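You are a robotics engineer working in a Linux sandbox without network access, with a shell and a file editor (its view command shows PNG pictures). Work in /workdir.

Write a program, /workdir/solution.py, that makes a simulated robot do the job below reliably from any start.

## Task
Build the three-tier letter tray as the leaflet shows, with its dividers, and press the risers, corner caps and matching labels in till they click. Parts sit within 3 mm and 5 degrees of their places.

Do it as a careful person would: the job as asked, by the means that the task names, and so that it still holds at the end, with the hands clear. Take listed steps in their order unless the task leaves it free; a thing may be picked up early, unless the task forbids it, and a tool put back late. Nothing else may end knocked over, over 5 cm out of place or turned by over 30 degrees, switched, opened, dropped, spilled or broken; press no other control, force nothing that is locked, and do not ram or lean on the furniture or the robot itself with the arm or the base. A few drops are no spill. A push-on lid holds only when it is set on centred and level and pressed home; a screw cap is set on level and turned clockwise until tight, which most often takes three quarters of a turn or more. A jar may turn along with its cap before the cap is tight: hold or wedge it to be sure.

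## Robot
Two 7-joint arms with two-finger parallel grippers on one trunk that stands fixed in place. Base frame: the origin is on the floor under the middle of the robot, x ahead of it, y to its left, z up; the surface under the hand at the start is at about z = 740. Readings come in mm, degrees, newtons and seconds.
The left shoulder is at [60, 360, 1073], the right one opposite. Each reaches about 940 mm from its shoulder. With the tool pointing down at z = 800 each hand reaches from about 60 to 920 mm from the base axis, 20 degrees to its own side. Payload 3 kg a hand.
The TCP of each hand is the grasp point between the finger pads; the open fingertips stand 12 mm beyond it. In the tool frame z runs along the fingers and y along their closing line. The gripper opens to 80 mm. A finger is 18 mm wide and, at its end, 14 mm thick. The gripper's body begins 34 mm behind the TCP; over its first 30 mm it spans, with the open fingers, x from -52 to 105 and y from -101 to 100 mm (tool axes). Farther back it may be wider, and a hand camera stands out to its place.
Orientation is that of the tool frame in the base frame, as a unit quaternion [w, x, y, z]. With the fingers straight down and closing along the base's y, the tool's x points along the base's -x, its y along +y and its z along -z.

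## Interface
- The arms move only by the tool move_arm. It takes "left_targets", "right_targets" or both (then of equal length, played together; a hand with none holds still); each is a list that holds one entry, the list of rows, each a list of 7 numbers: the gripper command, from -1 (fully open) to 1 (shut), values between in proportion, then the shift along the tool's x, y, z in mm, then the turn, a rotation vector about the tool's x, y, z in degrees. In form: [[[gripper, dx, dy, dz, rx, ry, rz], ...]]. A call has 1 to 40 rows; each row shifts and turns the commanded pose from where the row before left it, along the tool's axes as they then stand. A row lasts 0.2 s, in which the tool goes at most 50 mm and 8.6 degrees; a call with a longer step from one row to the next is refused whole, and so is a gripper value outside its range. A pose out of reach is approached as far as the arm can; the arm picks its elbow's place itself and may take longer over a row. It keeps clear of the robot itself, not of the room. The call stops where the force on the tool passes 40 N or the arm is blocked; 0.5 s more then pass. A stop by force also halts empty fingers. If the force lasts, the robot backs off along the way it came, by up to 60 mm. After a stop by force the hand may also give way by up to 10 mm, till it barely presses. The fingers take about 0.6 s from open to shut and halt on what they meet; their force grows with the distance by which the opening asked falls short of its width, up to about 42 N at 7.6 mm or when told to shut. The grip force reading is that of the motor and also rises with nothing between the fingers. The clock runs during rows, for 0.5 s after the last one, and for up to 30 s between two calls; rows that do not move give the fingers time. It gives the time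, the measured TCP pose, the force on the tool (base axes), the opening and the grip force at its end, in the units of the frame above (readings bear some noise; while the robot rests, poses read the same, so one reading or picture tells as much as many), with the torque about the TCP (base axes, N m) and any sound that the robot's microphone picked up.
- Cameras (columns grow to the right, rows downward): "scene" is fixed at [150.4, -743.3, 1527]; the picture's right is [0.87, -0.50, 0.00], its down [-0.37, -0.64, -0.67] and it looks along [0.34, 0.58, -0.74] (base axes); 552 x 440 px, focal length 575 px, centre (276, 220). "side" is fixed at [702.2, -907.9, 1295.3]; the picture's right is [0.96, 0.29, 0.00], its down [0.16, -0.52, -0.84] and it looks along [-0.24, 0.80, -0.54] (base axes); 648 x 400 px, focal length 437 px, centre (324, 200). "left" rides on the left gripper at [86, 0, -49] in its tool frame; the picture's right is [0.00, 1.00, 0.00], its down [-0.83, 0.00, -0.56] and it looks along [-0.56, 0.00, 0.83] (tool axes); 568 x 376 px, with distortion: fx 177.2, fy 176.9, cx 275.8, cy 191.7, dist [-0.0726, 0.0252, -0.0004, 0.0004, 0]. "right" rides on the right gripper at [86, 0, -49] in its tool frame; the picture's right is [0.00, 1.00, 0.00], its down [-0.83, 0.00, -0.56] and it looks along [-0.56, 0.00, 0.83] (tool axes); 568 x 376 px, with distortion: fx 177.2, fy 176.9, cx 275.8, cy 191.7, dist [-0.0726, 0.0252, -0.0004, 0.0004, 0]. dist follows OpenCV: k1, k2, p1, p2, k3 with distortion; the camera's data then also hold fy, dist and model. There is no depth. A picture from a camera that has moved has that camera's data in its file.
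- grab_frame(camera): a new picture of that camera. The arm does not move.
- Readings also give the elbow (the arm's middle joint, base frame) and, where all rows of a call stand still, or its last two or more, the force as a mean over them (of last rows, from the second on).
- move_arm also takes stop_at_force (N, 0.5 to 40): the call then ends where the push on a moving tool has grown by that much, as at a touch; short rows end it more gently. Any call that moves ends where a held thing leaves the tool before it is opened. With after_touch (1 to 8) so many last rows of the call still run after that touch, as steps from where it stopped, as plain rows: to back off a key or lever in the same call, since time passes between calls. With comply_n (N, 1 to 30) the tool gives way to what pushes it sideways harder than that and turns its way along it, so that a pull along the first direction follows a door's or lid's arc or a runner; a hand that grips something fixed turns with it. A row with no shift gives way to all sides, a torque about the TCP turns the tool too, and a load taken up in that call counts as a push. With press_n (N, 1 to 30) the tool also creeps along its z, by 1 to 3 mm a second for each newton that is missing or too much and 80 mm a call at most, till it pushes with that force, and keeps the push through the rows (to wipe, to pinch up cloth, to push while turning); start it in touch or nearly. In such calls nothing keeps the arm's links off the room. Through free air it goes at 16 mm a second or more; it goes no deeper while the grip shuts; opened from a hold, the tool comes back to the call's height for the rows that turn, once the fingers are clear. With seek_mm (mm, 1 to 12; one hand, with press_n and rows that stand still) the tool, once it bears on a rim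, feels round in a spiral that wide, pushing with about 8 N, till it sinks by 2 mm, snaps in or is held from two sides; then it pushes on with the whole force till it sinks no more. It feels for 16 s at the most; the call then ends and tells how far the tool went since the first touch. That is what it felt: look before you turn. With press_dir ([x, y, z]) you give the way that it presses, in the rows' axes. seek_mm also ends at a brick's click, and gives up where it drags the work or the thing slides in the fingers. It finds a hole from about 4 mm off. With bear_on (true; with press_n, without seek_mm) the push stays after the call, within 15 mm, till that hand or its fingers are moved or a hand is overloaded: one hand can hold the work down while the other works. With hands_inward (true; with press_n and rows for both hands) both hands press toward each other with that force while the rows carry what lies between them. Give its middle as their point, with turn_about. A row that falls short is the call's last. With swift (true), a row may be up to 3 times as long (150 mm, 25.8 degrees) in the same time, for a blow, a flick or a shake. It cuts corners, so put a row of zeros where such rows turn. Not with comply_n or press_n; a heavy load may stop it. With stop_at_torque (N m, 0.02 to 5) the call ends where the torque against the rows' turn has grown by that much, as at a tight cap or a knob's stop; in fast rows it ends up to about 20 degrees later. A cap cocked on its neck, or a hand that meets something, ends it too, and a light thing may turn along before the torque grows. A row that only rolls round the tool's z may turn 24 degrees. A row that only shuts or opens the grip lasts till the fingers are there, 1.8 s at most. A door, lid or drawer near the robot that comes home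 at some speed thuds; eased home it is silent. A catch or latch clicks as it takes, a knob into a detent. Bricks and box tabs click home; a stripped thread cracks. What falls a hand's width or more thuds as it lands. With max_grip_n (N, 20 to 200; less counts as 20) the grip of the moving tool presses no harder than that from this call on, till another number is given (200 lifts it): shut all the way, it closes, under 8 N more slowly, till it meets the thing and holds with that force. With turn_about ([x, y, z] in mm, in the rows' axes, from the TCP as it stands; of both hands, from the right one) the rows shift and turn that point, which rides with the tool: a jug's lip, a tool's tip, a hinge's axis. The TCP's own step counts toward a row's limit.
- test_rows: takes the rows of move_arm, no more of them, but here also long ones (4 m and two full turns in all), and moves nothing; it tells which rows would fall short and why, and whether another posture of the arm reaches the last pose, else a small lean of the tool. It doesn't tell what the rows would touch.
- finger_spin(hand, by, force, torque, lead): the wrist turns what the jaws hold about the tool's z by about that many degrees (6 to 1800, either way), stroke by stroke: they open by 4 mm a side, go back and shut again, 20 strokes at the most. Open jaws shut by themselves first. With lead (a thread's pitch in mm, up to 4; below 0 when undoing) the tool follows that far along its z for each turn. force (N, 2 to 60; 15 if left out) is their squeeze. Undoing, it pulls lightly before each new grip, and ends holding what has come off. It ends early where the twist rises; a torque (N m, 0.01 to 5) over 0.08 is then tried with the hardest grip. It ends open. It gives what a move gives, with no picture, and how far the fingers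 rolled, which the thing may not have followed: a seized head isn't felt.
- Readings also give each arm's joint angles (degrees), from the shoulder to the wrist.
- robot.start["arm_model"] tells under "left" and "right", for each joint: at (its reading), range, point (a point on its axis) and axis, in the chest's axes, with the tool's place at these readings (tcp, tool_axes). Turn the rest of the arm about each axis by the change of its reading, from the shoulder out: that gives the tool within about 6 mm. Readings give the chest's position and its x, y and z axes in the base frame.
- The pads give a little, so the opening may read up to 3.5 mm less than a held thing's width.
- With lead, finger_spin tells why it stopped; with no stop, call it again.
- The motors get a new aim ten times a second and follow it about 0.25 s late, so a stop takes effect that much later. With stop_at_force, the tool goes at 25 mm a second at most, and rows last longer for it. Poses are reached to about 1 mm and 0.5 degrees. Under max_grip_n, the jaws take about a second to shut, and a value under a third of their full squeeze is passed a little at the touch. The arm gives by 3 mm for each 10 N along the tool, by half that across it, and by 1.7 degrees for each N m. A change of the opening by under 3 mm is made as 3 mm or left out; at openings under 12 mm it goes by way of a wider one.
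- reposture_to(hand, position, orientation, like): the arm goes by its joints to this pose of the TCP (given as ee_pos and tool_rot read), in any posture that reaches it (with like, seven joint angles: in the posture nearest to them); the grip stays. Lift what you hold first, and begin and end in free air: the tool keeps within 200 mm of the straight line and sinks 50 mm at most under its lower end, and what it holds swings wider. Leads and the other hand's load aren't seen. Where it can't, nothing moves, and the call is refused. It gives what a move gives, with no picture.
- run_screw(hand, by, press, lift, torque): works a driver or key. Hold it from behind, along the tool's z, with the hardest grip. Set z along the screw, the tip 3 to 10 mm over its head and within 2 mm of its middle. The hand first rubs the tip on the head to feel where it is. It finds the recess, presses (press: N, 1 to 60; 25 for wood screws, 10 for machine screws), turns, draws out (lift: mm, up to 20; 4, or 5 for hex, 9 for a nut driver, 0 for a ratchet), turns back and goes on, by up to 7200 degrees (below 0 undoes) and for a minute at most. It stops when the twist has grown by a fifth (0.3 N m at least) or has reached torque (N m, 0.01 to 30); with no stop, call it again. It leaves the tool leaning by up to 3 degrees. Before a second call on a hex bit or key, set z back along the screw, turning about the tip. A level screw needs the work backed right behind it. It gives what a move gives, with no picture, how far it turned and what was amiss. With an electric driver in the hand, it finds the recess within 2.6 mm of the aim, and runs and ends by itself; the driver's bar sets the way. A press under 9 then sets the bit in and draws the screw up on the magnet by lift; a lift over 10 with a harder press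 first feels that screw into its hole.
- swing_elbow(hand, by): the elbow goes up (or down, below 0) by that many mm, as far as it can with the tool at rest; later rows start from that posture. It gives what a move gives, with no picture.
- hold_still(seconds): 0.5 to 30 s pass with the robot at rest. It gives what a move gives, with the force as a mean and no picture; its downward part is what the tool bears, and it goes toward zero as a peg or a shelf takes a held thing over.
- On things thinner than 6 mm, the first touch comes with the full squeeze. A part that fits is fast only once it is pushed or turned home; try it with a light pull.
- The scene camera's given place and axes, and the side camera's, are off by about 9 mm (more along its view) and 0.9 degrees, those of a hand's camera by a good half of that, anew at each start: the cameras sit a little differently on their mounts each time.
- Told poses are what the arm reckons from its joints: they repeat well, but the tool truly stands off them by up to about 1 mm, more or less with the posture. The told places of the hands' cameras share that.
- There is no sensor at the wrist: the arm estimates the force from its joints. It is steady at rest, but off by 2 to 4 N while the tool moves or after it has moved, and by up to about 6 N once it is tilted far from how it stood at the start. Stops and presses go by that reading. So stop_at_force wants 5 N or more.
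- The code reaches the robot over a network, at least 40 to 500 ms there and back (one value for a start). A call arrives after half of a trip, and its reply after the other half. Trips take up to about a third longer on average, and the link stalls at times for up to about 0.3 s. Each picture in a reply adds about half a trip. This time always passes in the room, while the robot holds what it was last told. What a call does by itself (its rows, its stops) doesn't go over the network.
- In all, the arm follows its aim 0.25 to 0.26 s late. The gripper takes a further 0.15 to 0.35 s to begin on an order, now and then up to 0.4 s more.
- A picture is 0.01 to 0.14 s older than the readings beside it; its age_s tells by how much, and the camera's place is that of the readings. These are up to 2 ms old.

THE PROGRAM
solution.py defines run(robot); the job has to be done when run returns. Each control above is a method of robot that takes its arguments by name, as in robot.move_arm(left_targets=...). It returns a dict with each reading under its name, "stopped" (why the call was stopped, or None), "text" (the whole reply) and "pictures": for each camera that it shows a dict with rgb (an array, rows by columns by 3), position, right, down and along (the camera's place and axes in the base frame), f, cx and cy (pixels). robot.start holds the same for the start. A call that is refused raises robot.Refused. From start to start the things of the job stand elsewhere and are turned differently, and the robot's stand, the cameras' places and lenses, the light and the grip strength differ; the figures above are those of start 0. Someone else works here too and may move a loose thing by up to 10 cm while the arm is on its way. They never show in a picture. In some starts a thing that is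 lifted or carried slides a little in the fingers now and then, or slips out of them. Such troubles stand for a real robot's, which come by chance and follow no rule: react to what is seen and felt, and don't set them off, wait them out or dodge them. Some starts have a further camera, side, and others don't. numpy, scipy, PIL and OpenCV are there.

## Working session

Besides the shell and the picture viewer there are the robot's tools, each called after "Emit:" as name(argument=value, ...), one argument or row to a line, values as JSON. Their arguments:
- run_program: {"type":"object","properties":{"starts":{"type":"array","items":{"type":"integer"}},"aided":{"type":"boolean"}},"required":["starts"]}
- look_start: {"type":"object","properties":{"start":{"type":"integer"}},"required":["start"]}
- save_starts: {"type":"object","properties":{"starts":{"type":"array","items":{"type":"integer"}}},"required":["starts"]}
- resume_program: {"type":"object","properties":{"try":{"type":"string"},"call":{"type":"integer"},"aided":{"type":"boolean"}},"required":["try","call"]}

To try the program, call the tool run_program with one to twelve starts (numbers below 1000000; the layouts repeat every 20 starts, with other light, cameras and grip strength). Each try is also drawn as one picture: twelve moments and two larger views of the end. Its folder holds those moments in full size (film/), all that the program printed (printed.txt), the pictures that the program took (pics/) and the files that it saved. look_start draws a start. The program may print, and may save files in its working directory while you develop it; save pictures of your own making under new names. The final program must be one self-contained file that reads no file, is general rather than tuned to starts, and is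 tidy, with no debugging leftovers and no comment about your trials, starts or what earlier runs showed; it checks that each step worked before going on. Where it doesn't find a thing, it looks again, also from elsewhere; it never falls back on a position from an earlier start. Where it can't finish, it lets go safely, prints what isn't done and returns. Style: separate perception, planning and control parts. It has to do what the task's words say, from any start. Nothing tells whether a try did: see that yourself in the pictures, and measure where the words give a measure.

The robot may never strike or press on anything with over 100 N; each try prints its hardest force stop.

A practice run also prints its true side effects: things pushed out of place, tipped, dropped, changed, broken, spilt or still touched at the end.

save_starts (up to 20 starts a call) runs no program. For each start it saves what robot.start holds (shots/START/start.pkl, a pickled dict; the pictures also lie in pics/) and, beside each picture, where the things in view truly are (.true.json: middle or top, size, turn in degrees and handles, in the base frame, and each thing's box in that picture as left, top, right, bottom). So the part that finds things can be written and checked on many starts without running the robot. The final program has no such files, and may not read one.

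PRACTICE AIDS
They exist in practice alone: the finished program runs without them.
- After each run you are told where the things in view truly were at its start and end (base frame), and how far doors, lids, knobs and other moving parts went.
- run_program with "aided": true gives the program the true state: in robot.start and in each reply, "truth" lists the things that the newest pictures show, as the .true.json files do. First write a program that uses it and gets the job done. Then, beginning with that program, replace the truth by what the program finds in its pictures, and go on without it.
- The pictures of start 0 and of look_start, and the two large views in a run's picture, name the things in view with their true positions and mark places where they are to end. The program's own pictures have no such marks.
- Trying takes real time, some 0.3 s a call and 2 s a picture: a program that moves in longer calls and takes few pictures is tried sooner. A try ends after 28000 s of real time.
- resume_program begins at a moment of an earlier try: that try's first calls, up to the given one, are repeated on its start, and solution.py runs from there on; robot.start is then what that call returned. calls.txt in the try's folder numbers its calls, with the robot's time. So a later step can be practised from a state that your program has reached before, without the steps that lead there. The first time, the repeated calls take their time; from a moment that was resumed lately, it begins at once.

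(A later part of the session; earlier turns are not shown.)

```bash
cd /workdir && cat src/20_vision.py
```

```text
# ====================================================================== perception

NOMINAL_MOUNT = np.array([[0, -0.8268, -0.5625, 86.0], [1, 0, 0, 0], [0, -0.5625, 0.8268, -48.3], [0, 0, 0, 1]])
DIRECTIONS = np.radians(np.arange(8) * 22.5)
# Ways in which an edge may run in space; the level ones come first.
WAYS = np.array([(pose(yaw=yaw) @ pitched(rise))[:3, 0] for rise, step in ((0, 22.5), (30, 30), (60, 60), (90, 360))
                 for yaw in np.arange(0, 360 if rise else 180, step)])
COARSE, FINE = (8, 6, 4, 3, 2, 1.5, 1.5), (3, 2, 1.5, 1.5)


class View:
    """One picture of a hand's camera, taken with the TCP at position. mount is where the camera really sits on the tool."""

    def __init__(self, picture, position, opening, mount=NOMINAL_MOUNT):
        axes = np.c_[picture["right"], picture["down"], picture["along"]]
        self.tool = pose(position)
        self.tool[:3, :3] = Rotation.from_matrix(axes @ NOMINAL_MOUNT[:3, :3].T).as_matrix()
        self.mount, self.fingers = mount, fingers(round(opening, 1))
        self.image = np.asarray(picture["rgb"], np.float32)
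        self.focal = np.array([picture["f"], picture.get("fy", picture["f"])])
        self.centre = np.array([picture["cx"], picture["cy"]]) - 0.5
        self.lens = np.array(picture.get("dist", np.zeros(5)), float)
        self.blank = np.zeros(self.image.shape[:2], bool)

    @property
    def camera(self):
        return self.tool @ self.mount

    def project(self, points):
        local = apply(inv(self.camera), points)
        depth = np.maximum(local[..., 2], 0.3 * norm(local[..., :2]) + 1e-6)
        x, y = local[..., 0] / depth, local[..., 1] / depth
        k1, k2, p1, p2, k3 = self.lens
        r2 = x * x + y * y
        scale = 1 + r2 * (k1 + r2 * (k2 + r2 * k3))
        return np.stack([x * scale + 2 * p1 * x * y + p2 * (r2 + 2 * x * x),
                         y * scale + p1 * (r2 + 2 * y * y) + 2 * p2 * x * y], -1) * self.focal + self.centre

    def on_level(self, pixels, z):
        """Where the rays of these pixels meet the height z."""
        if not len(pixels):
            return np.zeros((0, 3))
        flat = cv2.undistortPoints(((pixels - self.centre) / self.focal)[:, None], np.eye(3), self.lens)[:, 0]
        rays = np.c_[flat, np.ones(len(flat))] @ self.camera[:3, :3].T
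        return self.camera[:3, 3] + rays * (z - self.camera[2, 3]) / np.minimum(rays[:, 2:], -1e-3)

    def sample(self, pixels):
        pixels = pixels.astype(np.float32)
        return cv2.remap(self.image, pixels[..., 0], pixels[..., 1], cv2.INTER_CUBIC, None, cv2.BORDER_REPLICATE)

    def colours(self, points):
        return self.sample(self.project(points)[None])[0]

    def sees(self, points, blockers=(), hand_margin=0.7):
        """Which points lie in the picture, behind neither the hand nor the (shape, pose, margin) given."""
        pixels, eye = self.project(points), self.camera[:3, 3]
        seen = ((pixels > 3) & (pixels < np.array(self.image.shape[1::-1]) - 4)).all(1)
        seen[seen] = ~self.blank[tuple(np.rint(pixels[seen]).astype(int).T[::-1])]
        for shape, where, margin in [(PALM, self.tool, hand_margin), (self.fingers, self.tool, hand_margin), *blockers]:
            if seen.any():
                back = inv(where)
                seen[seen] = ~shape.hides(apply(back, eye), apply(back, points[seen]), margin)
        return seen

    def edginess(self):
        """For each of eight directions, how clearly an edge runs that way through each pixel (0 to 255)."""
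        smooth = cv2.GaussianBlur(self.image, (0, 0), 0.6)
        dx, dy = (cv2.Sobel(smooth, -1, *order, scale=1 / 8) for order in ((1, 0), (0, 1)))
        xx, xy, yy = (dx * dx).sum(2), (dx * dy).sum(2), (dy * dy).sum(2)
        total = xx + yy + max(36.0, 12 * float(np.median(xx + yy)))
        return np.array([np.clip(255 * ((yy - xx) * np.cos(2 * a) - 2 * xy * np.sin(2 * a)) / total, 0, 255)
                         for a in DIRECTIONS], np.uint8)

    def without(self, placed_shapes):
        """A copy of this view that is blind to the hand and to the edges of these shapes."""
        rows, columns = self.image.shape[:2]
        pixels = np.stack(np.meshgrid(np.arange(2.0, columns, 4), np.arange(2.0, rows, 4)), -1)
        boards = [(shape, where, 5) for shape, where in placed_shapes if shape is LEAFLET]
        hidden = ~self.sees(self.on_level(pixels.reshape(-1, 2), TABLE_Z), boards, hand_margin=1.5)
        blank = cv2.resize(hidden.reshape(pixels.shape[:2]).astype(np.uint8), (columns, rows))
        wires = np.vstack([apply(where, np.r_[shape.wires, shape.edges.point] if shape.edges else shape.wires)
                           for shape, where in placed_shapes])
        wires = wires[self.sees(wires, [(shape, where, -1) for shape, where in placed_shapes])]
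        blank[tuple(np.rint(self.project(wires)).astype(int).T[::-1])] = 1
        other = copy.copy(self)
        other.blank = cv2.dilate(blank, np.ones((5, 5))) > 0
        other.edginess = self.edginess * ~other.blank
        return other

    def edge_grid(self, xs, ys, z, ways=WAYS[:8]):
        """The edginess of a level grid of points, for each of the ways in which an edge might run through them."""
        points = np.stack(np.meshgrid(xs, ys, [z], indexing="ij"), -1)[:, :, 0]
        pixels, sight = self.project(points), points - self.camera[:3, 3]
        along_x, along_y = np.gradient(pixels, axis=(0, 1))
        along_z = (sight[..., :1] * along_x + sight[..., 1:2] * along_y) / np.maximum(-sight[..., 2:], 1)
        size = np.array(self.image.shape[1::-1])
        inside = ((pixels > 1) & (pixels < size - 2)).all(-1)
        grid = np.zeros((len(ways), *inside.shape), np.uint8)
        if inside.any():
            blur = np.ones([1 + 2 * int(np.percentile(norm(along_x[inside]), 80) / 2)] * 2, np.uint8)
            edginess = np.array([cv2.dilate(channel, blur) for channel in self.edginess])
            slopes = np.stack([along_x[inside], along_y[inside], along_z[inside]]).astype(np.float32)
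            column, row = np.rint(pixels[inside]).astype(int).T
            grid[:, inside] = edginess[direction_of(np.tensordot(ways.astype(np.float32), slopes, 1)), row, column]
        return grid


def direction_of(vectors):
    return np.rint(np.arctan2(vectors[..., 1], vectors[..., 0]) / DIRECTIONS[1]).astype(int) % 8


class Match:
    """Model edges compared with a picture: how far across each lies the picture's nearest edge."""

    def __init__(self, view, edges, reach):
        self.point = edges.point
        self.pixel = view.project(edges.point)
        slope = np.stack([view.project(edges.point + 0.05 * axis) - self.pixel for axis in np.eye(3)], -1) / 0.05
        along = np.einsum("nij,nj->ni", slope, edges.tangent)
        length = norm(along) + 1e-9
        self.normal = np.c_[along[:, 1], -along[:, 0]] / length[:, None]
        self.slope = np.einsum("ni,nij->nj", self.normal, slope)
        to_twin = (self.slope * edges.twin).sum(1)
        self.inward = np.sign(to_twin)
        blurred = np.where(norm(edges.twin) > 0, np.clip((np.abs(to_twin) - 1.5) / 2.5, 0.2, 1) ** 2, 1)
        self.share = edges.weight * np.minimum(length, 1.5)
        self.offset, self.contrast = self._search(view, np.sign((self.slope * edges.dark).sum(1)), reach)
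        self.weight = self.share * self.contrast ** 2 / (self.contrast ** 2 + 15 ** 2) * (blurred if reach < 3.5 else 1)

    def _search(self, view, dark_side, reach):
        if not len(self.point):
            return np.zeros(0), np.zeros(0)
        steps = np.arange(-reach - 1.0, reach + 1.01, 0.5)
        line = self.pixel[:, None] + steps[:, None] * self.normal[:, None]
        sideways = self.normal[:, None, ::-1] * (-1, 1)
        profile = sum(view.sample(line + k * sideways) for k in (-0.8, 0, 0.8)) / 3
        change = profile[:, 2:] - profile[:, :-2]
        strength, steps = norm(change), steps[1:-1]
        middle = strength[:, 1:-1]
        peak = (middle >= strength[:, 2:]) & (middle > strength[:, :-2])
        peak &= change[:, 1:-1].sum(2) * dark_side[:, None] <= 0
        merit = peak * np.sqrt(middle) * np.exp(-(steps[1:-1] / reach) ** 2)
        best, rows = merit.argmax(1) + 1, np.arange(len(merit))
        before, at, after = (strength[rows, best + k] for k in (-1, 0, 1))
        offset = steps[best] + 0.25 * (before - after) / np.minimum(before - 2 * at + after, -1e-6)
        found = merit.max(1) > 0
        return offset * found, at * found

    def jacobian(self, frame):
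        """Pixels per mm and per degree of the model's motion, along and about the axes of frame."""
        slope = self.slope @ frame[:3, :3]
        return np.c_[slope, np.radians(np.cross(apply(inv(frame), self.point), slope))]

    @property
    def agreeing(self):
        return (self.share * (np.abs(self.offset) < 0.7) * np.clip(self.contrast / 8 - 0.5, 0, 1)).sum()


def solve_robustly(jacobian, offset, weight, reach, drift, spread):
    """The step that best explains the offsets, given how far each unknown has drifted and may spread."""
    step, prior = np.zeros(len(spread)), 1 / np.asarray(spread, float) ** 2
    for _ in range(6):
        trust = weight / (1 + ((offset - jacobian @ step) / (0.3 * reach)) ** 2) / 0.5 ** 2
        information = jacobian.T @ (jacobian * trust[:, None]) + np.diag(prior)
        step = np.linalg.solve(information, jacobian.T @ (trust * offset) - prior * drift)
    return step


def own_edges(view, shape, where):
    """The edges of a shape that face a camera."""
    eye = apply(inv(where), view.camera[:3, 3])
    edges = shape.edges_from(eye)
    return edges.only(~shape.hides(eye, edges.point, -0.3)).moved(where)


def visible_edges(view, group, others):
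    """The edges of the (shape, pose) pairs in group that neither they nor the others hide."""
    eye = view.camera[:3, 3]
    edges = Edges.join([shape.edges_from(apply(inv(where), eye)).moved(where) for shape, where in group])
    blockers = [(s, p, -0.3) for s, p in group] + [(s, p, 1.2) for s, p in others]
    return edges.only(view.sees(edges.point, blockers))


def match_group(view, group, others, reach):
    return Match(view, visible_edges(view, group, others), reach)


def match_pads(view, reach):
    return Match(view, view.fingers.edges.moved(view.tool), reach)


class Fit:
    """The pose at which a rigid group of shapes best agrees with some views.

    members are (shape, pose in the group); spread is how far the guess may be off, along and
    about its own axes. Narrow faces may all look a little too wide or too thin, which is a
    seventh unknown. score is the share of the visible edges that the pictures confirm.
    """

    def __init__(self, members, guess, views, spread, reaches=FINE, others=()):
        self.pose = guess
        for reach in reaches:
            group = [(shape, self.pose @ local) for shape, local in members]
            matches = [match_group(view, group, others, reach) for view in views]
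            self.pose = self.pose @ twist(solve_robustly(
                np.vstack([np.c_[m.jacobian(self.pose), m.inward] for m in matches]),
                np.concatenate([m.offset for m in matches]), np.concatenate([m.weight for m in matches]),
                reach, np.r_[untwist(inv(guess) @ self.pose), 0], np.r_[spread, 0.3]))
        self.support = sum(m.agreeing for m in matches)
        self.score = self.support / max(sum(m.share.sum() for m in matches), 1.0)
        self.merit = self.score * self.support / (self.support + 20)


def sweep(templates, guess, reach, turn, cell, count):
    """Slide and turn level edges over the table; give the poses at which the pictures show them best.

    templates are (edges as they lie at guess, the views to look in).
    """
    steps = np.ceil(np.broadcast_to(reach, 2) / cell).astype(int)
    radius = max(norm(edges.point[:, :2] - guess[:2, 3]).max(initial=cell) for edges, _ in templates)
    yaws = np.linspace(-turn, turn, 1 + 2 * int(np.ceil(np.radians(turn) * radius / cell)))
    scores = np.zeros((len(yaws), *(2 * steps + 1)), np.float32)
    for edges, views in templates:
        heights = np.rint(edges.point[:, 2] / (3 * cell))
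        for height in np.unique(heights):
            layer = edges.only(heights == height)
            turned = [layer.moved(nudged(guess, [0, 0, 0, 0, 0, yaw]) @ inv(guess)) for yaw in yaws]
            cells = np.rint((np.array([t.point[:, :2] for t in turned]) - guess[:2, 3]) / cell).astype(int)
            low, high = cells.min((0, 1)), cells.max((0, 1))
            xs, ys = (guess[k, 3] + cell * np.arange(low[k] - steps[k], high[k] + steps[k] + 1) for k in (0, 1))
            grid = np.max([view.edge_grid(xs, ys, layer.point[:, 2].mean()) for view in views], axis=0)
            windows = np.lib.stride_tricks.sliding_window_view(grid, scores.shape[1:], axis=(1, 2))
            for score, t, (i, j) in zip(scores, turned, np.moveaxis(cells - low, 2, 1)):
                score += np.einsum("n,nij->ij", layer.weight.astype(np.float32), windows[direction_of(t.tangent), i, j])
    return [nudged(guess, [*((peak[1:] - steps) * cell), 0, 0, 0, yaws[peak[0]]])
            for peak in highest_peaks(scores, count)]


def tumble(shape, turns, views, middle, reach, heights, cell, count):
    """The poses at which the views best show a shape that is turned in one of these ways.

    Its middle is within reach of the given one, and its lowest point is between the two heights.
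    """
    steps = np.ceil(np.r_[np.broadcast_to(reach, 2), np.ptp(heights) / 2] / cell).astype(int)
    poses = [resting(shape, turn, middle[:2], np.mean(heights)) for turn in turns]
    templates = []
    for where in poses:
        edges = Edges.join([shape.edges_from(apply(inv(where), view.camera[:3, 3])) for view in views[:2]])
        length = np.cumsum(norm(edges.tangent) * edges.weight)
        templates.append(edges.only(np.searchsorted(length, (np.arange(64) + 0.5) / 64 * length[-1])).moved(where))
    cells = np.rint(np.array([edges.point for edges in templates]) / cell).astype(int)
    low, high = cells.min((0, 1)), cells.max((0, 1))
    xs, ys, zs = (cell * np.arange(low[k] - steps[k], high[k] + steps[k] + 1) for k in range(3))
    volume = np.array([np.sort([view.edge_grid(xs, ys, z, WAYS) for view in views], axis=0)[-3:].sum(0, np.uint16)
                       for z in zs]).transpose(1, 2, 3, 0).copy()
    windows = np.lib.stride_tricks.sliding_window_view(volume, 2 * steps + 1, axis=(1, 2, 3))
    (best, which), by_turn = np.zeros((2, *windows.shape[4:]), int), []
    for index, (edges, (i, j, k)) in enumerate(zip(templates, np.moveaxis(cells - low, 2, 1))):
        score = windows[np.abs(edges.tangent @ WAYS.T).argmax(1), i, j, k].sum(0, np.uint16)
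        by_turn.append((score.max(), index, np.unravel_index(score.argmax(), score.shape)))
        which[score > best] = index
        best = np.maximum(best, score)
    by_place = [(which[tuple(peak)], peak) for peak in highest_peaks(best, count)]
    found = []
    for index, peak in by_place + [entry[1:] for entry in sorted(by_turn, reverse=True)]:
        where = shifted(poses[index], (peak - steps) * cell)
        if len(found) < 2 * count and all(mismatch(shape, where, other) > 3 * cell for other in found):
            found.append(where)
    return found


def best_shifts(sightings, reach, cell, count=1):
    """The shifts at which the pictures show some edges best.

    sightings are (view, edges, frame); shifts and their reach go along the axes of each frame.
    """
    axes = [cell * np.arange(-np.ceil(r / cell), np.ceil(r / cell) + 1) for r in reach]
    shifts = np.stack(np.meshgrid(*axes, indexing="ij"), -1)
    scores = np.zeros(shifts.shape[:3])
    for view, edges, frame in sightings:
        edginess = np.array([cv2.blur(cv2.dilate(channel, np.ones((3, 3))), (3, 3)) for channel in view.edginess])
        directions = direction_of(view.project(edges.point + 0.1 * edges.tangent) - view.project(edges.point))
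        for point, direction, weight in zip(edges.point, directions, edges.weight):
            pixels = np.rint(view.project(point + shifts @ frame[:3, :3].T)).astype(int)
            column, row = np.moveaxis(np.clip(pixels, 0, np.array(edginess.shape[:0:-1]) - 1), -1, 0)
            scores += weight * edginess[direction, row, column]
    return shifts[tuple(highest_peaks(scores, count).T)]


def highest_peaks(scores, count):
    peaks = np.argwhere(scores == maximum_filter(scores, 5, mode="nearest"))
    return peaks[np.argsort(-scores[tuple(peaks.T)])[:count]]


def level_edges(edges, most):
    """At most so many of the edges that run level."""
    level = np.flatnonzero(np.abs(edges.tangent[:, 2]) < 0.2 * norm(edges.tangent))
    return edges.only(level[::1 + len(level) // most])


def locate(members, guess, views, reach, turn, spread, others=()):
    """The best fit of a group that stands within reach mm and turn degrees of the guess."""
    group = [(shape, guess @ local) for shape, local in members]
    templates = [(level_edges(visible_edges(view, group, others), 200), [view]) for view in views]
    distance = min(norm(view.camera[:3, 3] - e.point).min(initial=400) for (e, _), view in zip(templates, views))
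    cell = max(distance / 130, reach / 12)
    unmoved = Fit(members, guess, views, spread, FINE, others)
    moved = max((Fit(members, g, views, spread, FINE, others) for g in sweep(templates, guess, reach, turn, cell, 4)),
                key=lambda fit: fit.merit)
    return moved if moved.merit > 1.08 * unmoved.merit else unmoved


def find_mount(views):
    """Where a camera roughly sits on its tool, from how its finger pads show."""
    pads = [(v, v.fingers.edges.only(slice(None, None, 3)).moved(v.tool), v.tool) for v in views]
    shift = best_shifts(pads, (21, 18, 21), 1.5)[0]
    for view in views:
        view.mount = shifted(view.mount, -shift)
    return calibrate(views, [])


def calibrate(views, sightings):
    """Where a camera sits on its tool, from its own finger pads and from trays seen from several sides.

    sightings are (tray, its views). The trays' poses are refined along with the camera's.
    """
    guesses = [tray.pose for tray, _ in sightings]
    told = [view.tool for view in views]
    correction = views[0].mount @ inv(NOMINAL_MOUNT)
    count = 6 * (1 + len(sightings) + len(views))
    spread = np.r_[[5, 5, 5, 1, 1, 1], [20, 20, 3, 0.1, 0.1, 5] * len(sightings), ([0.3] * 3 + [0.06] * 3) * len(views)]
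    for reach in (5, 4, 3, 2, 2, 1.5, 1.5, 1.5):
        blocks = []
        for view in views:
            match = match_pads(view, min(reach, 3))
            blocks.append((match, {0: -match.jacobian(view.tool)}))
        for index, (tray, tray_views) in enumerate(sightings):
            for view in tray_views:
                match = match_group(view, [(tray.shape, tray.pose)], (), reach)
                moved = -match.jacobian(view.tool)
                blocks.append((match, {0: moved, 1 + index: match.jacobian(tray.pose),
                                       1 + len(sightings) + views.index(view): moved}))
        rows = []
        for match, columns in blocks:
            rows.append(np.zeros((len(match.offset), count)))
            for index, block in columns.items():
                rows[-1][:, 6 * index:6 * index + 6] = block
        drift = np.concatenate([untwist(correction)]
                               + [untwist(inv(g) @ tray.pose) for g, (tray, _) in zip(guesses, sightings)]
                               + [untwist(inv(t) @ view.tool) for t, view in zip(told, views)])
        step = solve_robustly(np.vstack(rows), np.concatenate([m.offset for m, _ in blocks]),
                              np.concatenate([m.weight for m, _ in blocks]), reach, drift, spread)
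        steps = [twist(s) for s in step.reshape(-1, 6)]
        correction = steps[0] @ correction
        for (tray, _), move in zip(sightings, steps[1:]):
            tray.pose = tray.pose @ move
        for view, move in zip(views, steps[1 + len(sightings):]):
            view.tool, view.mount = view.tool @ move, correction @ NOMINAL_MOUNT
    pads = [match_pads(view, 1.5) for view in views]
    return correction @ NOMINAL_MOUNT, sum(m.agreeing for m in pads) / sum(m.share.sum() for m in pads)
```

```bash
cd /workdir && cat src/50_control.py src/55_lookout.py
```

```text
# ========================================================================= control

GIVE = 0.3                  # mm that the arm gives for each newton


class Arm:
    """One arm with its gripper and camera. Every move is reckoned from where the tool was last measured."""

    def __init__(self, body, side, start):
        self.body, self.side = body, side
        self.read(start)
        self.asked_opening = self.opening
        self.mount = NOMINAL_MOUNT
        self.hold = None
        self.level = None           # how the tool is turned when what it holds would rest on a table
        self.clicked = False

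    @property
    def pose(self):
        """What the hand holds has the arm for its parent."""
        return self.tool

    def read(self, reply):
        w, x, y, z = reply[self.side + "_tool_rot"]
        self.tool = pose(reply[self.side + "_ee_pos"])
        self.tool[:3, :3] = Rotation.from_quat([x, y, z, w]).as_matrix()
        self.force = np.array(reply[self.side + "_force"])
        self.opening = reply[self.side + "_opening"]

    def _rows(self, poses):
        command = float(np.clip(1 - self.asked_opening / 40, -1, 1))
        return [[command, *map(float, untwist(inv(a) @ b))] for a, b in zip([self.tool] + poses, poses)]

    def _play(self, poses, **options):
        """Send the poses as rows; give whether a force cut them short."""
        rows = self._rows(poses)
        for first in range(0, len(rows), 40):
            reply = self.body.call("move_arm", **{self.side + "_targets": [rows[first:first + 40]]}, **options)
            self.clicked |= any(sound in (reply.get("heard") or "") for sound in ("snap", "click"))
            if "left the tool" in (reply["stopped"] or ""):
                raise Trouble("the part slipped out of the fingers")
            if "out of reach" in reply["text"]:
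                raise OutOfReach(f"the {self.side} arm fell short")
            if reply["stopped"]:
                return True
        return False

    def can_follow(self, stops):
        rows = self._rows(between(self.side, [self.tool, *stops], 200.0, 40.0))
        return "fall short" not in self.body.call("test_rows", **{self.side + "_targets": [rows[:40]]})["text"]

    def move(self, *stops, step=45.0, **options):
        """Go through free air."""
        poses = between(self.side, [self.tool, *stops], step)
        if self._play(poses + poses[-1:], **options):
            self.body.bumps += not options
            raise Trouble(f"the {self.side} hand met something")

    def reposture(self, goal, like):
        x, y, z, w = Rotation.from_matrix(goal[:3, :3]).as_quat()
        self.body.call("reposture_to", hand=self.side, position=goal[:3, 3].tolist(), orientation=[w, x, y, z], like=like)

    def settle_at(self, goal, tolerance):
        """Come to a pose in small steps, each of which makes up for what the last one fell short."""
        self.move(short_of(goal, 4), step=5.0, stop_at_force=10)
        unloaded = self.force
        for distance in (2.5, 1.5, 0.7, 0, 0.7, 0, 0.7, 0):
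            self.move(short_of(goal, distance))
            if (self.force - unloaded) @ way_out(goal) > 8:
                return self.ease_off()
            if distance < 1 and norm(difference(goal, self.tool)[:2]) < tolerance:
                break

    def touch(self, depth):
        """Creep down by at most depth; give whether something stopped the tool."""
        return self._play(between(self.side, [self.tool, raised(self.tool, -depth)], 1.0), stop_at_force=5.0)

    def press(self, force):
        """Push straight down and ease off again."""
        self._play([self.tool] * 10, press_n=force, press_dir=(-self.tool[2, :3]).tolist())
        self.ease_off()

    def ease_off(self, more=0.0):
        self._play([raised(self.tool, 0.9 * GIVE * max(self.force[2], 0) + more)] * 2)

    def grip(self, opening):
        self.asked_opening = opening
        self._play([self.tool])

    def look(self):
        picture = self.body.call("grab_frame", camera=self.side)["pictures"][self.side]
        return View(picture, self.tool[:3, 3], self.opening, self.mount)


class Body:
    """Both arms, moved so that they keep clear of the scene and of each other."""

    def __init__(self, robot, scene):
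        self.robot, self.scene = robot, scene
        self.arms = {side: Arm(self, side, robot.start) for side in SIDES}
        self.bumps = 0              # how often a hand has met something where there should have been free air

    def call(self, control, **arguments):
        try:
            reply = getattr(self.robot, control)(**arguments)
        except self.robot.Refused as refusal:
            raise Trouble(f"{control} was refused: {refusal}") from refusal
        for arm in self.arms.values():
            if arm.side + "_ee_pos" in reply:
                arm.read(reply)
        return reply

    def load(self, arm):
        return next((thing for thing in self.scene.things if thing.parent is arm), None)

    def check_loads(self):
        """Note it if a hand has lost what it held. Till that is found, the hands keep higher than where it was."""
        for arm in self.arms.values():
            part = self.load(arm)
            if part and arm.opening < 0.4 * min(arm.hold.width, 7):
                part.attach(None)
                part.sure = False

    def obstacles(self, arm):
        return Obstacles([(thing.shape, thing.pose) for thing in self.scene.things if thing.root.parent is not arm])

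    def travel(self, arm, goal):
        load = self.load(arm)
        arm.move(*self.obstacles(arm).route(arm.side, arm.tool, goal, max(arm.opening, arm.asked_opening),
                                            load and (load.shape, load.local)))

    def stand_aside(self, arm):
        """Leave the middle of the table. An empty hand goes back to its easiest posture; a load stays over the table."""
        side = SIDES[arm.side]
        if self.load(arm):
            with contextlib.suppress(OutOfReach):
                self.travel(arm, shifted(arm.tool, (480, 400 * side, 1000) - arm.tool[:3, 3]))
            return
        rest = tool_pose((390, 610 * side, 1050), 35 * side)
        if norm(difference(rest, arm.tool)) > 10:
            clear = backed_off(arm.tool, 120 * (norm(lean(arm.tool)) > 30))
            with contextlib.suppress(OutOfReach):
                arm.move(clear, at_height(clear, max(1000, clear[2, 3])), rest)
            arm.reposture(rest, [-35, -20, 0, 143, 0, 57, 0])

    def free(self, side):
        """Get the other arm out of the way of this one."""
        self.stand_aside(self.arms[OPPOSITE[side]])
        return self.arms[side]

    def can_do(self, part, plan):
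        """Whether the arms, standing aside, can follow a plan."""
        def over(tool):
            return at_height(tool, max(tool[2, 3] + 60, 950))

        arm, grasp, goal = self.arms[plan.side], part.pose @ plan.hold.tool, plan.goal @ plan.hold.tool
        if not arm.can_follow([at_height(grasp, arm.tool[2, 3]), grasp, over(grasp), over(goal), goal]):
            return False
        if plan.second is None:
            return True
        taking = plan.goal @ plan.second.tool
        return self.arms[OPPOSITE[plan.side]].can_follow([backed_off(taking, 150), taking])


# ====================================================================== looking about

# Where a camera looks from: x, y (to the arm's own side), z, the tool's yaw (likewise) and the opening.
TOUR = [(470, 450, 1060, 0, 80), (430, 230, 1060, 0, 30), (490, 90, 1050, -90, 80),
        (540, 190, 990, 0, 50), (350, 190, 990, 0, 80)]
SECOND_TOUR = [(380, 400, 1000, -30, 80), (560, 370, 1000, 20, 50), (450, 290, 970, -90, 80),
               (560, 60, 1010, -20, 80), (370, 30, 1010, -40, 30)]

FAINT = 0.75                # a part that shows this clearly will do if no better one is found


class Lookout:
    """Takes the hands' cameras where they are needed and keeps the scene up to date."""

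    def __init__(self, body):
        self.body, self.scene = body, body.scene

    def view_from(self, arm, tool):
        self.body.travel(arm, self.body.obstacles(arm).clear_height(arm.side, tool, 80))
        arm.move(arm.tool)
        return arm.look()

    def free_arms(self):
        return [arm for arm in self.body.arms.values() if not self.body.load(arm)]

    def tour(self, stops):
        """Views of the whole table, by side."""
        views = {}
        for arm in self.free_arms():
            self.body.free(arm.side)
            side, views[arm.side] = SIDES[arm.side], []
            for x, y, z, yaw, arm.asked_opening in stops:
                views[arm.side].append(self.view_from(arm, viewpoint((x, y * side, z), yaw * side)))
        return views

    def overlook(self, point):
        """Three views of the table round a point."""
        arm = self.body.free(min(self.free_arms(), key=lambda a: norm(shoulder(a.side) - point)).side)
        arm.asked_opening, side = 80, SIDES[arm.side]
        return [self.view_from(arm, viewpoint((np.clip(point[0] + dx, 350, 560),
                                               side * np.clip(side * point[1] + dy, -150, 480), z), yaw * side))
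                for dx, dy, z, yaw in ((-50, -40, 1060, 0), (20, 60, 1040, -80), (50, -20, 1020, -20))]

    def survey(self):
        """Calibrate the cameras and find everything."""
        for arm in self.body.arms.values():
            self.body.stand_aside(arm)
        views = {side: [] for side in SIDES}
        for stops in (TOUR, SECOND_TOUR):
            for side, new in self.tour(stops).items():
                if not views[side]:
                    self.body.arms[side].mount, _ = find_mount(new)
                views[side] += new
            self.take_stock(views)
            if not self.scene.missing():
                break
        for name in self.scene.missing():
            if INVENTORY[name][0] not in SMALL:
                raise Lost(f"the {name} is not to be found")
        self.scene.bare = bare_spots(self.scene, views["left"] + views["right"])

    def take_stock(self, views):
        scene, everywhere = self.scene, views["left"] + views["right"]
        for _ in range(2):
            if len(scene.all("tray") + scene.all("rack")) < 5:
                find_trays(scene, everywhere)
                find_racks(scene, everywhere)
                for side, arm in self.body.arms.items():
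                    arm.mount, _ = calibrate_on(scene, views[side])
        if not scene.all("table edge"):
            find_table_edge(scene, everywhere)
        for rack in scene.all("rack"):
            find_rack_contents(scene, rack, everywhere)
        if scene.all("rack") and not scene.all("leaflet"):
            find_leaflet(scene, everywhere)
        find_caps(scene, everywhere)
        for cap in scene.strays():
            if not cap.sure and self.inspect(cap) < 1:
                scene.things.remove(cap)

    def widening_views(self, point):
        """Views of the place round a point, then of the whole table, then of the whole table from elsewhere."""
        yield self.overlook(point)
        for stops in (TOUR, SECOND_TOUR):
            yield sum(self.tour(stops).values(), [])

    def relocate(self, thing):
        """Find a tray or a rack again that is no longer where it was."""
        find = find_loose_tray if thing.shape in TRAYS and thing not in self.scene.stack() else find_moved
        thing.sure = any(find(self.scene, thing, views) for views in self.widening_views(thing.middle))
        if not thing.sure:
            raise Lost(f"the {thing.name} is not to be found")

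    def inspect(self, part):
        """Look at a small part from close by and note how it rests. Give how clearly it shows: from 1 on it is sure."""
        def reachable(side, tool):
            return self.body.arms[side].can_follow([at_height(tool, max(tool[2, 3], 980)), tool])

        views, clearness, part.sure = [], 0, False
        for side, tool in close_viewpoints(self.scene, part, reachable):
            arm = self.body.free(side)
            arm.asked_opening = 80
            views.append(self.view_from(arm, tool))
        if views and part.parent is not None:
            refit(self.scene, part.parent, views)
            clearness = all(stands_at(self.scene, part.shape, part.pose, [view]) for view in views)
        elif views:
            merit, where = (fit_cap if part.shape is CAP else fit_fallen)(self.scene, part, views)
            clearness = merit / (0.6 if part.shape is CAP else 0.45)
            if clearness > FAINT:
                part.pose = where
        part.sure = clearness >= 1
        return clearness

    def look_for(self, name, last, steps):
        """Find a small part, last seen near a point, and add it to the scene. It may also have dropped into a seat."""
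        scene, shape, tried = self.scene, INVENTORY[name][0], []
        for width, views in enumerate(self.widening_views(last)):
            self.check_stands(views)
            seats = [(rack, seat) for rack in scene.all("rack") for kind, seat in empty_seats(scene, rack) if kind is shape]
            seats += [(scene[s.tray], raised(s.seat, 1)) for s in steps if (s.name, s.tray) == (name, steps[0].tray)]
            places = likely_places(scene, Thing(name, shape, pose(last)), views)[:4]
            spots = np.array([last] + [apply(where, shape.middle) for where in places])[:, :2]
            seats = [(stand, seat) for stand, seat in seats
                     if (width == 2 or norm((stand.pose @ seat)[:2, 3] - spots).min() < 30)
                     and stands_at(scene, shape, stand.pose @ seat, views, 0.3)]
            for stand, where in seats + [(None, where) for where in places]:
                part = Thing(name, shape, where, stand)
                if all(norm(part.middle - other.middle) > 20 for _, other in tried if other.parent is stand):
                    with contextlib.suppress(OutOfReach):
                        tried.append((self.inspect(part), part))
                    if part.sure:
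                        return scene.things.append(part)
        clearness, part = best_of(tried + [(0, None)])
        if clearness > FAINT:
            part.sure = True
            scene.things.append(part)

    def check_stands(self, views):
        """Bring the poses of the trays and racks that these views show up to date."""
        for thing in self.scene.all("tray") + self.scene.all("rack"):
            if not any(t.parent is thing for t in self.scene.all("tray")):
                near = best_views(views, thing.shape, thing.pose, 2)
                if near and near[0].sees(apply(thing.pose, thing.shape.wires[::9])).mean() > 0.7:
                    if not refit(self.scene, thing, near):
                        find_moved(self.scene, thing, near)

    def catch_up(self, steps):
        """Look again for whatever is not sure to be where it was, large things first, and for what the next step lacks."""
        for thing in sorted(self.scene.things, key=lambda thing: thing.shape in SMALL):
            if not thing.sure and thing.shape in SMALL:
                self.scene.things.remove(thing)
                self.look_for(thing.name, thing.middle, steps)
            elif not thing.sure:
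                self.relocate(thing)
        if not self.scene.spare(steps[0].name):
            self.look_for(steps[0].name, np.array([*TABLE_MIDDLE, TABLE_Z]), steps)
        if not self.scene.spare(steps[0].name):
            raise Lost(f"the {steps[0].name} is not to be found")

    def confirm(self, arm, part):
        """Look at a part from just over its hold; give whether it is there, and bring its pose up to date."""
        view = arm.look()
        if part.shape is CAP and part.parent is None:
            merit, where = fit_cap(self.scene, part, [view])
            part.sure = merit > 0.7
            if part.sure:
                part.pose = where
        elif part.shape in TRAYS and tilt_of(part.pose) > 3:
            merit, where = fit_freely(self.scene, part, [view], part.pose, COARSE)
            part.sure = merit > 0.3
            if part.sure:
                part.pose = where
        elif part.parent is None or part.shape in TRAYS:
            part.sure = refit(self.scene, part, [view])
        elif refit(self.scene, part.parent, [view]):
            part.sure = stands_at(self.scene, part.shape, part.pose, [view], 0.3)
        else:
            part.parent.sure = False
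            return False
        return part.sure
```

```bash
cd /workdir && cat src/60_job.py
```

```text
# ============================================================================= job

ATTEMPTS, MOST_BUMPS = 12, 4
# How far each part goes down from first touching its seat, and how hard it is pressed till it clicks.
SINKS = {RISER: RISER_PIN, CAP: CAP_PIN, LABEL: POCKET_TOP - POCKET_FLOOR, DIVIDER: TRAY_HEIGHT - SLOT_FLOOR,
         TRAY: RISER_TOP - RISER_BODY, RIBBED_TRAY: RISER_TOP - RISER_BODY}
PRESSES = {RISER: (21, 25, 29), CAP: (12, 18, 24), LABEL: (18, 23, 28)}
# Where to try next, along the tool's x and y, when a part lands beside its hole.
PECKS = [(0, 0), (0, 0), (0.7, 0), (-0.7, 0), (0, 0.6), (0, -0.6), (1.4, 0), (-1.4, 0),
         (0.7, 0.8), (-0.7, -0.8), (0.7, -0.8), (-0.7, 0.8), (2.3, 0), (-2.3, 0)]


class Job:
    def __init__(self, robot):
        self.scene = Scene()
        self.body = Body(robot, self.scene)
        self.lookout = Lookout(self.body)
        self.steps = list(STEPS)
        self.visits = []            # (side, tool) wherever a hand has set out to take or leave something for this step

    # ------------------------------------------------------------ taking and letting go

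    def tries(self, side, tool):
        return sum(side == other and norm(difference(tool, there)) < 10 for other, there in self.visits)

    def choose(self, part, plans):
        """The first of the plans that the arms can follow; those that have failed before come last."""
        def tries(plan):
            return self.tries(plan.side, part.pose @ plan.hold.tool)

        for arm in self.body.arms.values():
            self.body.stand_aside(arm)
        return next((plan for plan in fresh_first(itertools.islice(plans, 15), tries) if self.body.can_do(part, plan)), None)

    def close_on(self, arm, part, hold):
        """Shut the jaws on a part, which they centre and square between them."""
        arm.grip(0)
        if abs(arm.opening - hold.width) > hold.slack:
            arm.grip(hold.opening)
            part.sure = False
            raise Trouble(f"the fingers missed the {part.name}")
        off = untwist(inv(arm.tool) @ part.pose @ hold.tool)
        part.attach(arm, twist(off * (1, 0, 1, 0, 1, 0)) @ inv(hold.tool))
        arm.hold, arm.level = hold, hold.tool if hold.from_top else arm.tool

    def steady(self, arm, cap):
        """Stop a cap that spins on the spot by pinching it for a moment."""
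        head = apply(cap.pose, (0, 0, 5))
        pinch = tool_pose((*head[:2], self.scene.floor_under(head) + 3 + FINGER_TIP), heading(arm.tool))
        if np.isfinite(Obstacles(self.scene.apart_from(cap)).cost(arm.side, pinch, 34)):
            arm.asked_opening, cap.sure = 34, False
            arm.move(raised(pinch, 25))
            arm.settle_at(pinch, 1.0)
            for opening in (0, 22, 34):
                arm.grip(opening)
            arm.move(raised(pinch, 25), step=8.0)

    def reach_for(self, part, plan):
        """Bring the open fingers round a part as planned; give that arm."""
        arm, planned = self.body.arms[plan.side], part.pose @ plan.hold.tool
        arm.asked_opening = plan.hold.opening
        self.visits.append((arm.side, planned))
        self.body.travel(arm, short_of(planned, 60 if part.shape in TRAYS else 25))
        if not self.lookout.confirm(arm, part):
            raise Trouble(f"the {part.name} is not where it was")
        moved = difference(part.pose @ plan.hold.tool, planned)
        if part.shape is CAP and norm(moved[3:]) > 15:
            self.steady(arm, part)
        if norm(moved[:3]) > 10 or norm(moved[3:]) > 15:
            raise Trouble(f"the {part.name} has moved")
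        arm.settle_at(part.pose @ plan.hold.tool, 0.5)
        return arm

    def pick(self, part, plan):
        arm = self.reach_for(part, plan)
        if part.shape in (LABEL, DIVIDER) and not plan.hold.from_top and arm.touch(4):
            arm.ease_off(0.2)
        self.close_on(arm, part, plan.hold)
        arm.move(raised(arm.tool, 12), step=4.0)
        return arm

    def hand_over(self, giver, part, plan):
        """Turn a part up and pass it to the other hand; give that arm."""
        taker = self.body.arms[OPPOSITE[giver.side]]
        self.body.travel(giver, plan.goal @ inv(part.local))
        view = giver.look()
        if not refit_held(self.scene, part, view):
            raise Trouble(f"the {part.name} is awry in the fingers")
        if part.shape is RISER and seems_upside_down(self.scene, part, view):
            part.pose = end_for_end(RISER, part.pose)
            raise Trouble("the riser is the wrong way up")
        taker.asked_opening = plan.second.opening
        grasp = part.pose @ plan.second.tool
        self.body.travel(taker, backed_off(grasp, 150))
        taker.move(backed_off(grasp, 20), step=20.0)
        view = taker.look()
        fit, where = fit_in_hand(part, part.pose, view, [(fingers(round(giver.opening)), giver.tool)], (1, 1, 1, 1, 1, 1))
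        if fit.score > 0.5:
            part.pose = at_likely_distance(part, where, view)
        grasp = part.pose @ plan.second.tool
        taker.move(backed_off(grasp, 2), step=4.0, stop_at_force=10)
        for distance in (1, 0):
            taker.move(backed_off(grasp, distance))
        self.close_on(taker, part, plan.second)
        giver.grip(plan.hold.opening)
        giver.move(backed_off(giver.tool, 30), step=5.0)
        self.body.stand_aside(giver)
        return taker

    def let_go(self, arm):
        arm.grip(arm.hold.opening)
        arm.move(short_of(arm.tool, 30), step=8.0)

    def set_down(self, arm, part, goal):
        self.visits.append((arm.side, goal @ inv(part.local)))
        self.body.travel(arm, raised(goal @ inv(part.local), 15))
        if arm.touch(25):
            arm.ease_off()
        part.attach(None)
        part.sure, part.handled = False, True
        self.let_go(arm)
        if part.shape in SMALL:
            self.lookout.inspect(part)

    # ------------------------------------------------------------ seating

    def look_at_seat(self, arm, part, tray, seat, height):
        """Hold a part over its seat and see where both are."""
        for _ in range(3):
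            tool = raised(tray.pose @ seat, height) @ inv(part.local)
            if part.shape in TRAYS:                 # aside, or it would hide the risers
                tool = tool @ pose((0, 55 * np.sign(part.local[1, 3]), 0))
            elif part.shape is DIVIDER:             # aside, or its end would merge with the wall
                tool = shifted(tool, 16 * pose(yaw=heading(tool))[:3, 0])
            elif part.shape is LABEL:               # aside, or its edges would merge with the pocket's
                tool = shifted(tool, -10 * tray.pose[:3, 1])
            self.body.travel(arm, tool)
            view, before = arm.look(), part.local
            by_ends = part.shape is LABEL and arm.hold.width > LABEL_SIZE[2]      # then it tips without showing how far
            if not refit_held(self.scene, part, view) or by_ends and mismatch(LABEL, before, part.local) > 1.3:
                raise Trouble(f"the {part.name} is awry in the fingers")
            if refit(self.scene, tray, [view], reach=5):
                return
            self.lookout.relocate(tray)
            self.body.free(arm.side)
        raise Trouble(f"the {tray.name} does not show under the {part.name}")

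    def insert(self, arm, part, tray, seat):
        """Bring the held part into a seat of a tray and press it home."""
        held = arm.hold._replace(tool=inv(part.local))
        _, where = best_seating(self.body.obstacles(arm), arm.side, part.shape, held, tray.pose @ seat)
        if where is None:
            raise Trouble(f"there is no way to seat the {part.name}")
        seat, sink = inv(tray.pose) @ where, SINKS[part.shape]

        def tool_at(height):
            return raised(tray.pose @ seat, height) @ inv(part.local)

        for count, peck in enumerate(PECKS):
            self.look_at_seat(arm, part, tray, seat, sink + (15 if count else 32))
            arm.move(tool_at(sink + 14))
            aside = pose(yaw=heading(arm.tool))[:3, :2] @ peck * (3 if part.shape in TRAYS else 1)
            arm.settle_at(shifted(tool_at(sink + 1), aside), 0.25)
            if self.push_home(arm, part, tray.pose @ seat, 12 if count < 6 else 17):
                break
            arm.move(raised(arm.tool, (tool_at(sink + 12) - arm.tool)[2, 3]), step=5.0)
        else:
            raise Trouble(f"the {part.name} does not find its seat")
        part.attach(tray, seat)
        part.fitted = True
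        self.let_go(arm)
        view = arm.look()
        refit(self.scene, tray, [view])
        if not (sits_level(self.scene, part, view) if part.shape in TRAYS
                else part.shape in PRESSES or stands_at(self.scene, part.shape, part.pose, [view], 0.33)):
            part.attach(None)
            part.fitted = part.sure = False
            raise Trouble(f"the {part.name} does not sit in its place")

    def push_home(self, arm, part, seat, force):
        """Lower a part that is just over its seat; give whether it went home. Only a part that has sunk is pressed hard."""
        def height():
            return (part.pose - seat)[2, 3]

        arm.clicked, sink = False, SINKS[part.shape]
        if not arm.touch(sink + 7):
            raise Trouble(f"the {part.name} met nothing where its seat should be")
        if part.shape not in PRESSES:
            for _ in range(4):
                before = height()
                arm.press(8)
                if height() < 3 or height() > before - 1.5:
                    break
            return height() < 6
        if height() > 3 and not arm.clicked:
            arm.press(force)
        for force in PRESSES[part.shape]:
            if -2.5 < height() < 3.5 and not arm.clicked:
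                arm.press(force)
        if height() < 2 and not arm.clicked and part.shape is RISER:
            if refit_held(self.scene, part, arm.look()) and height() < 2:
                part.pose = end_for_end(RISER, part.pose)
                raise Trouble("the riser goes in without a click, as only its long pin does")
            return False
        error = height() - (sink - 1.0)
        if height() > 3.5 and abs(error) > 0.7 and not arm.clicked:
            # It rests on the rim, which tells how far from the camera it really is.
            sight = part.pose[:3, 3] - (arm.tool @ arm.mount)[:3, 3]
            part.pose = shifted(part.pose, -np.clip(error, -4, 4) * sight / min(sight[2], -50))
        return arm.clicked

    # ------------------------------------------------------------ the steps

    def shift(self, part, anywhere=False):
        """Move a part to where there is more room; give whether it could be taken at all."""
        plan = self.choose(part, shifting_plans(self.scene, part, self.steps, anywhere))
        if plan:
            self.set_down(self.pick(part, plan), part, plan.goal)
            self.lookout.catch_up(self.steps)
        return plan is not None

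    def slide_stack(self, part):
        """Slide the stack off a part that it hems in."""
        base, top = self.scene.stack()[0], self.scene.stack()[-1]
        plan = self.choose(top, sliding_plans(self.scene, part))
        if plan:
            way = (plan.goal - top.pose)[:3, 3]
            arm = self.reach_for(top, plan)
            arm.hold, start, top.sure, part.sure = plan.hold, arm.tool, False, False
            arm.grip(0)
            try:
                arm.move(shifted(arm.tool, way), step=4.0, stop_at_force=15)
            finally:
                base.pose = shifted(base.pose, (arm.tool - start)[:3, 3] * (1, 1, 0))
                self.let_go(arm)

    def make_room(self):
        """Move the parts that cannot be taken to their seats from where they are, now or when the stack has grown."""
        for part in list(self.scene.things):
            wanted = not part.fitted and any(step.name == part.name for step in self.steps)
            if wanted and part.shape in SMALL and (part.shape is not RISER or part.parent is None):
                if not any(seating_plans(*foreseen(self.scene, part, self.steps))):
                    self.shift(part)

    def fetch(self, seat):
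        """Take up a part for the next step; give the arm that holds it ready, and the part."""
        parts = taking_order(self.scene, self.steps)
        for part in parts:
            plan = self.choose(part, seating_plans(self.scene, part, seat))
            if plan:
                arm = self.pick(part, plan)
                return (self.hand_over(arm, part, plan) if plan.second else arm), part
        if not self.shift(parts[0], anywhere=True):
            self.slide_stack(parts[0])
        raise Trouble(f"no {parts[0].name} could be taken from where it was")

    def clear_hands(self):
        """Bring both hands out of the way, and set down what they still hold."""
        self.body.check_loads()
        for arm in self.lookout.free_arms():
            self.body.stand_aside(arm)
        for arm in self.body.arms.values():
            part = self.body.load(arm)
            if part:
                turned, hold = arm.level @ part.local, arm.hold._replace(tool=inv(part.local))
                places = itertools.islice(resting_places(self.scene, part, turned), 80)
                _, goal = best_setting_down(self.body.obstacles(arm), arm.side, hold,
                                            (place for place in places if not self.tries(arm.side, place @ hold.tool)))
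                if goal is None:
                    self.body.stand_aside(arm)
                    goal = resting(part.shape, part.pose, part.middle[:2], self.scene.floor_under(part.middle))
                self.set_down(arm, part, goal)
                self.body.stand_aside(arm)

    def do(self, step):
        tray, self.visits = self.scene[step.tray], []
        for _ in range(ATTEMPTS):
            try:
                self.clear_hands()
                self.lookout.catch_up(self.steps)
                self.make_room()
                arm, part = self.fetch(tray.pose @ step.seat)
                return self.insert(arm, part, tray, step.seat)
            except Trouble as trouble:
                print(f"{step.name}: {trouble}")
                if self.body.bumps > MOST_BUMPS:
                    break
        raise Lost(f"the {step.name} could not be fitted")

    def build(self):
        self.lookout.survey()
        while self.steps:
            self.do(self.steps[0])
            self.steps.pop(0)


def run(robot):
    job = Job(robot)
    try:
        job.build()
    except (Trouble, Lost) as trouble:
        print(f"Not finished, because {trouble}. Left to fit:", ", ".join(step.name for step in job.steps))
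    for _ in range(4):
        with contextlib.suppress(Trouble, Lost):
            job.clear_hands()
```

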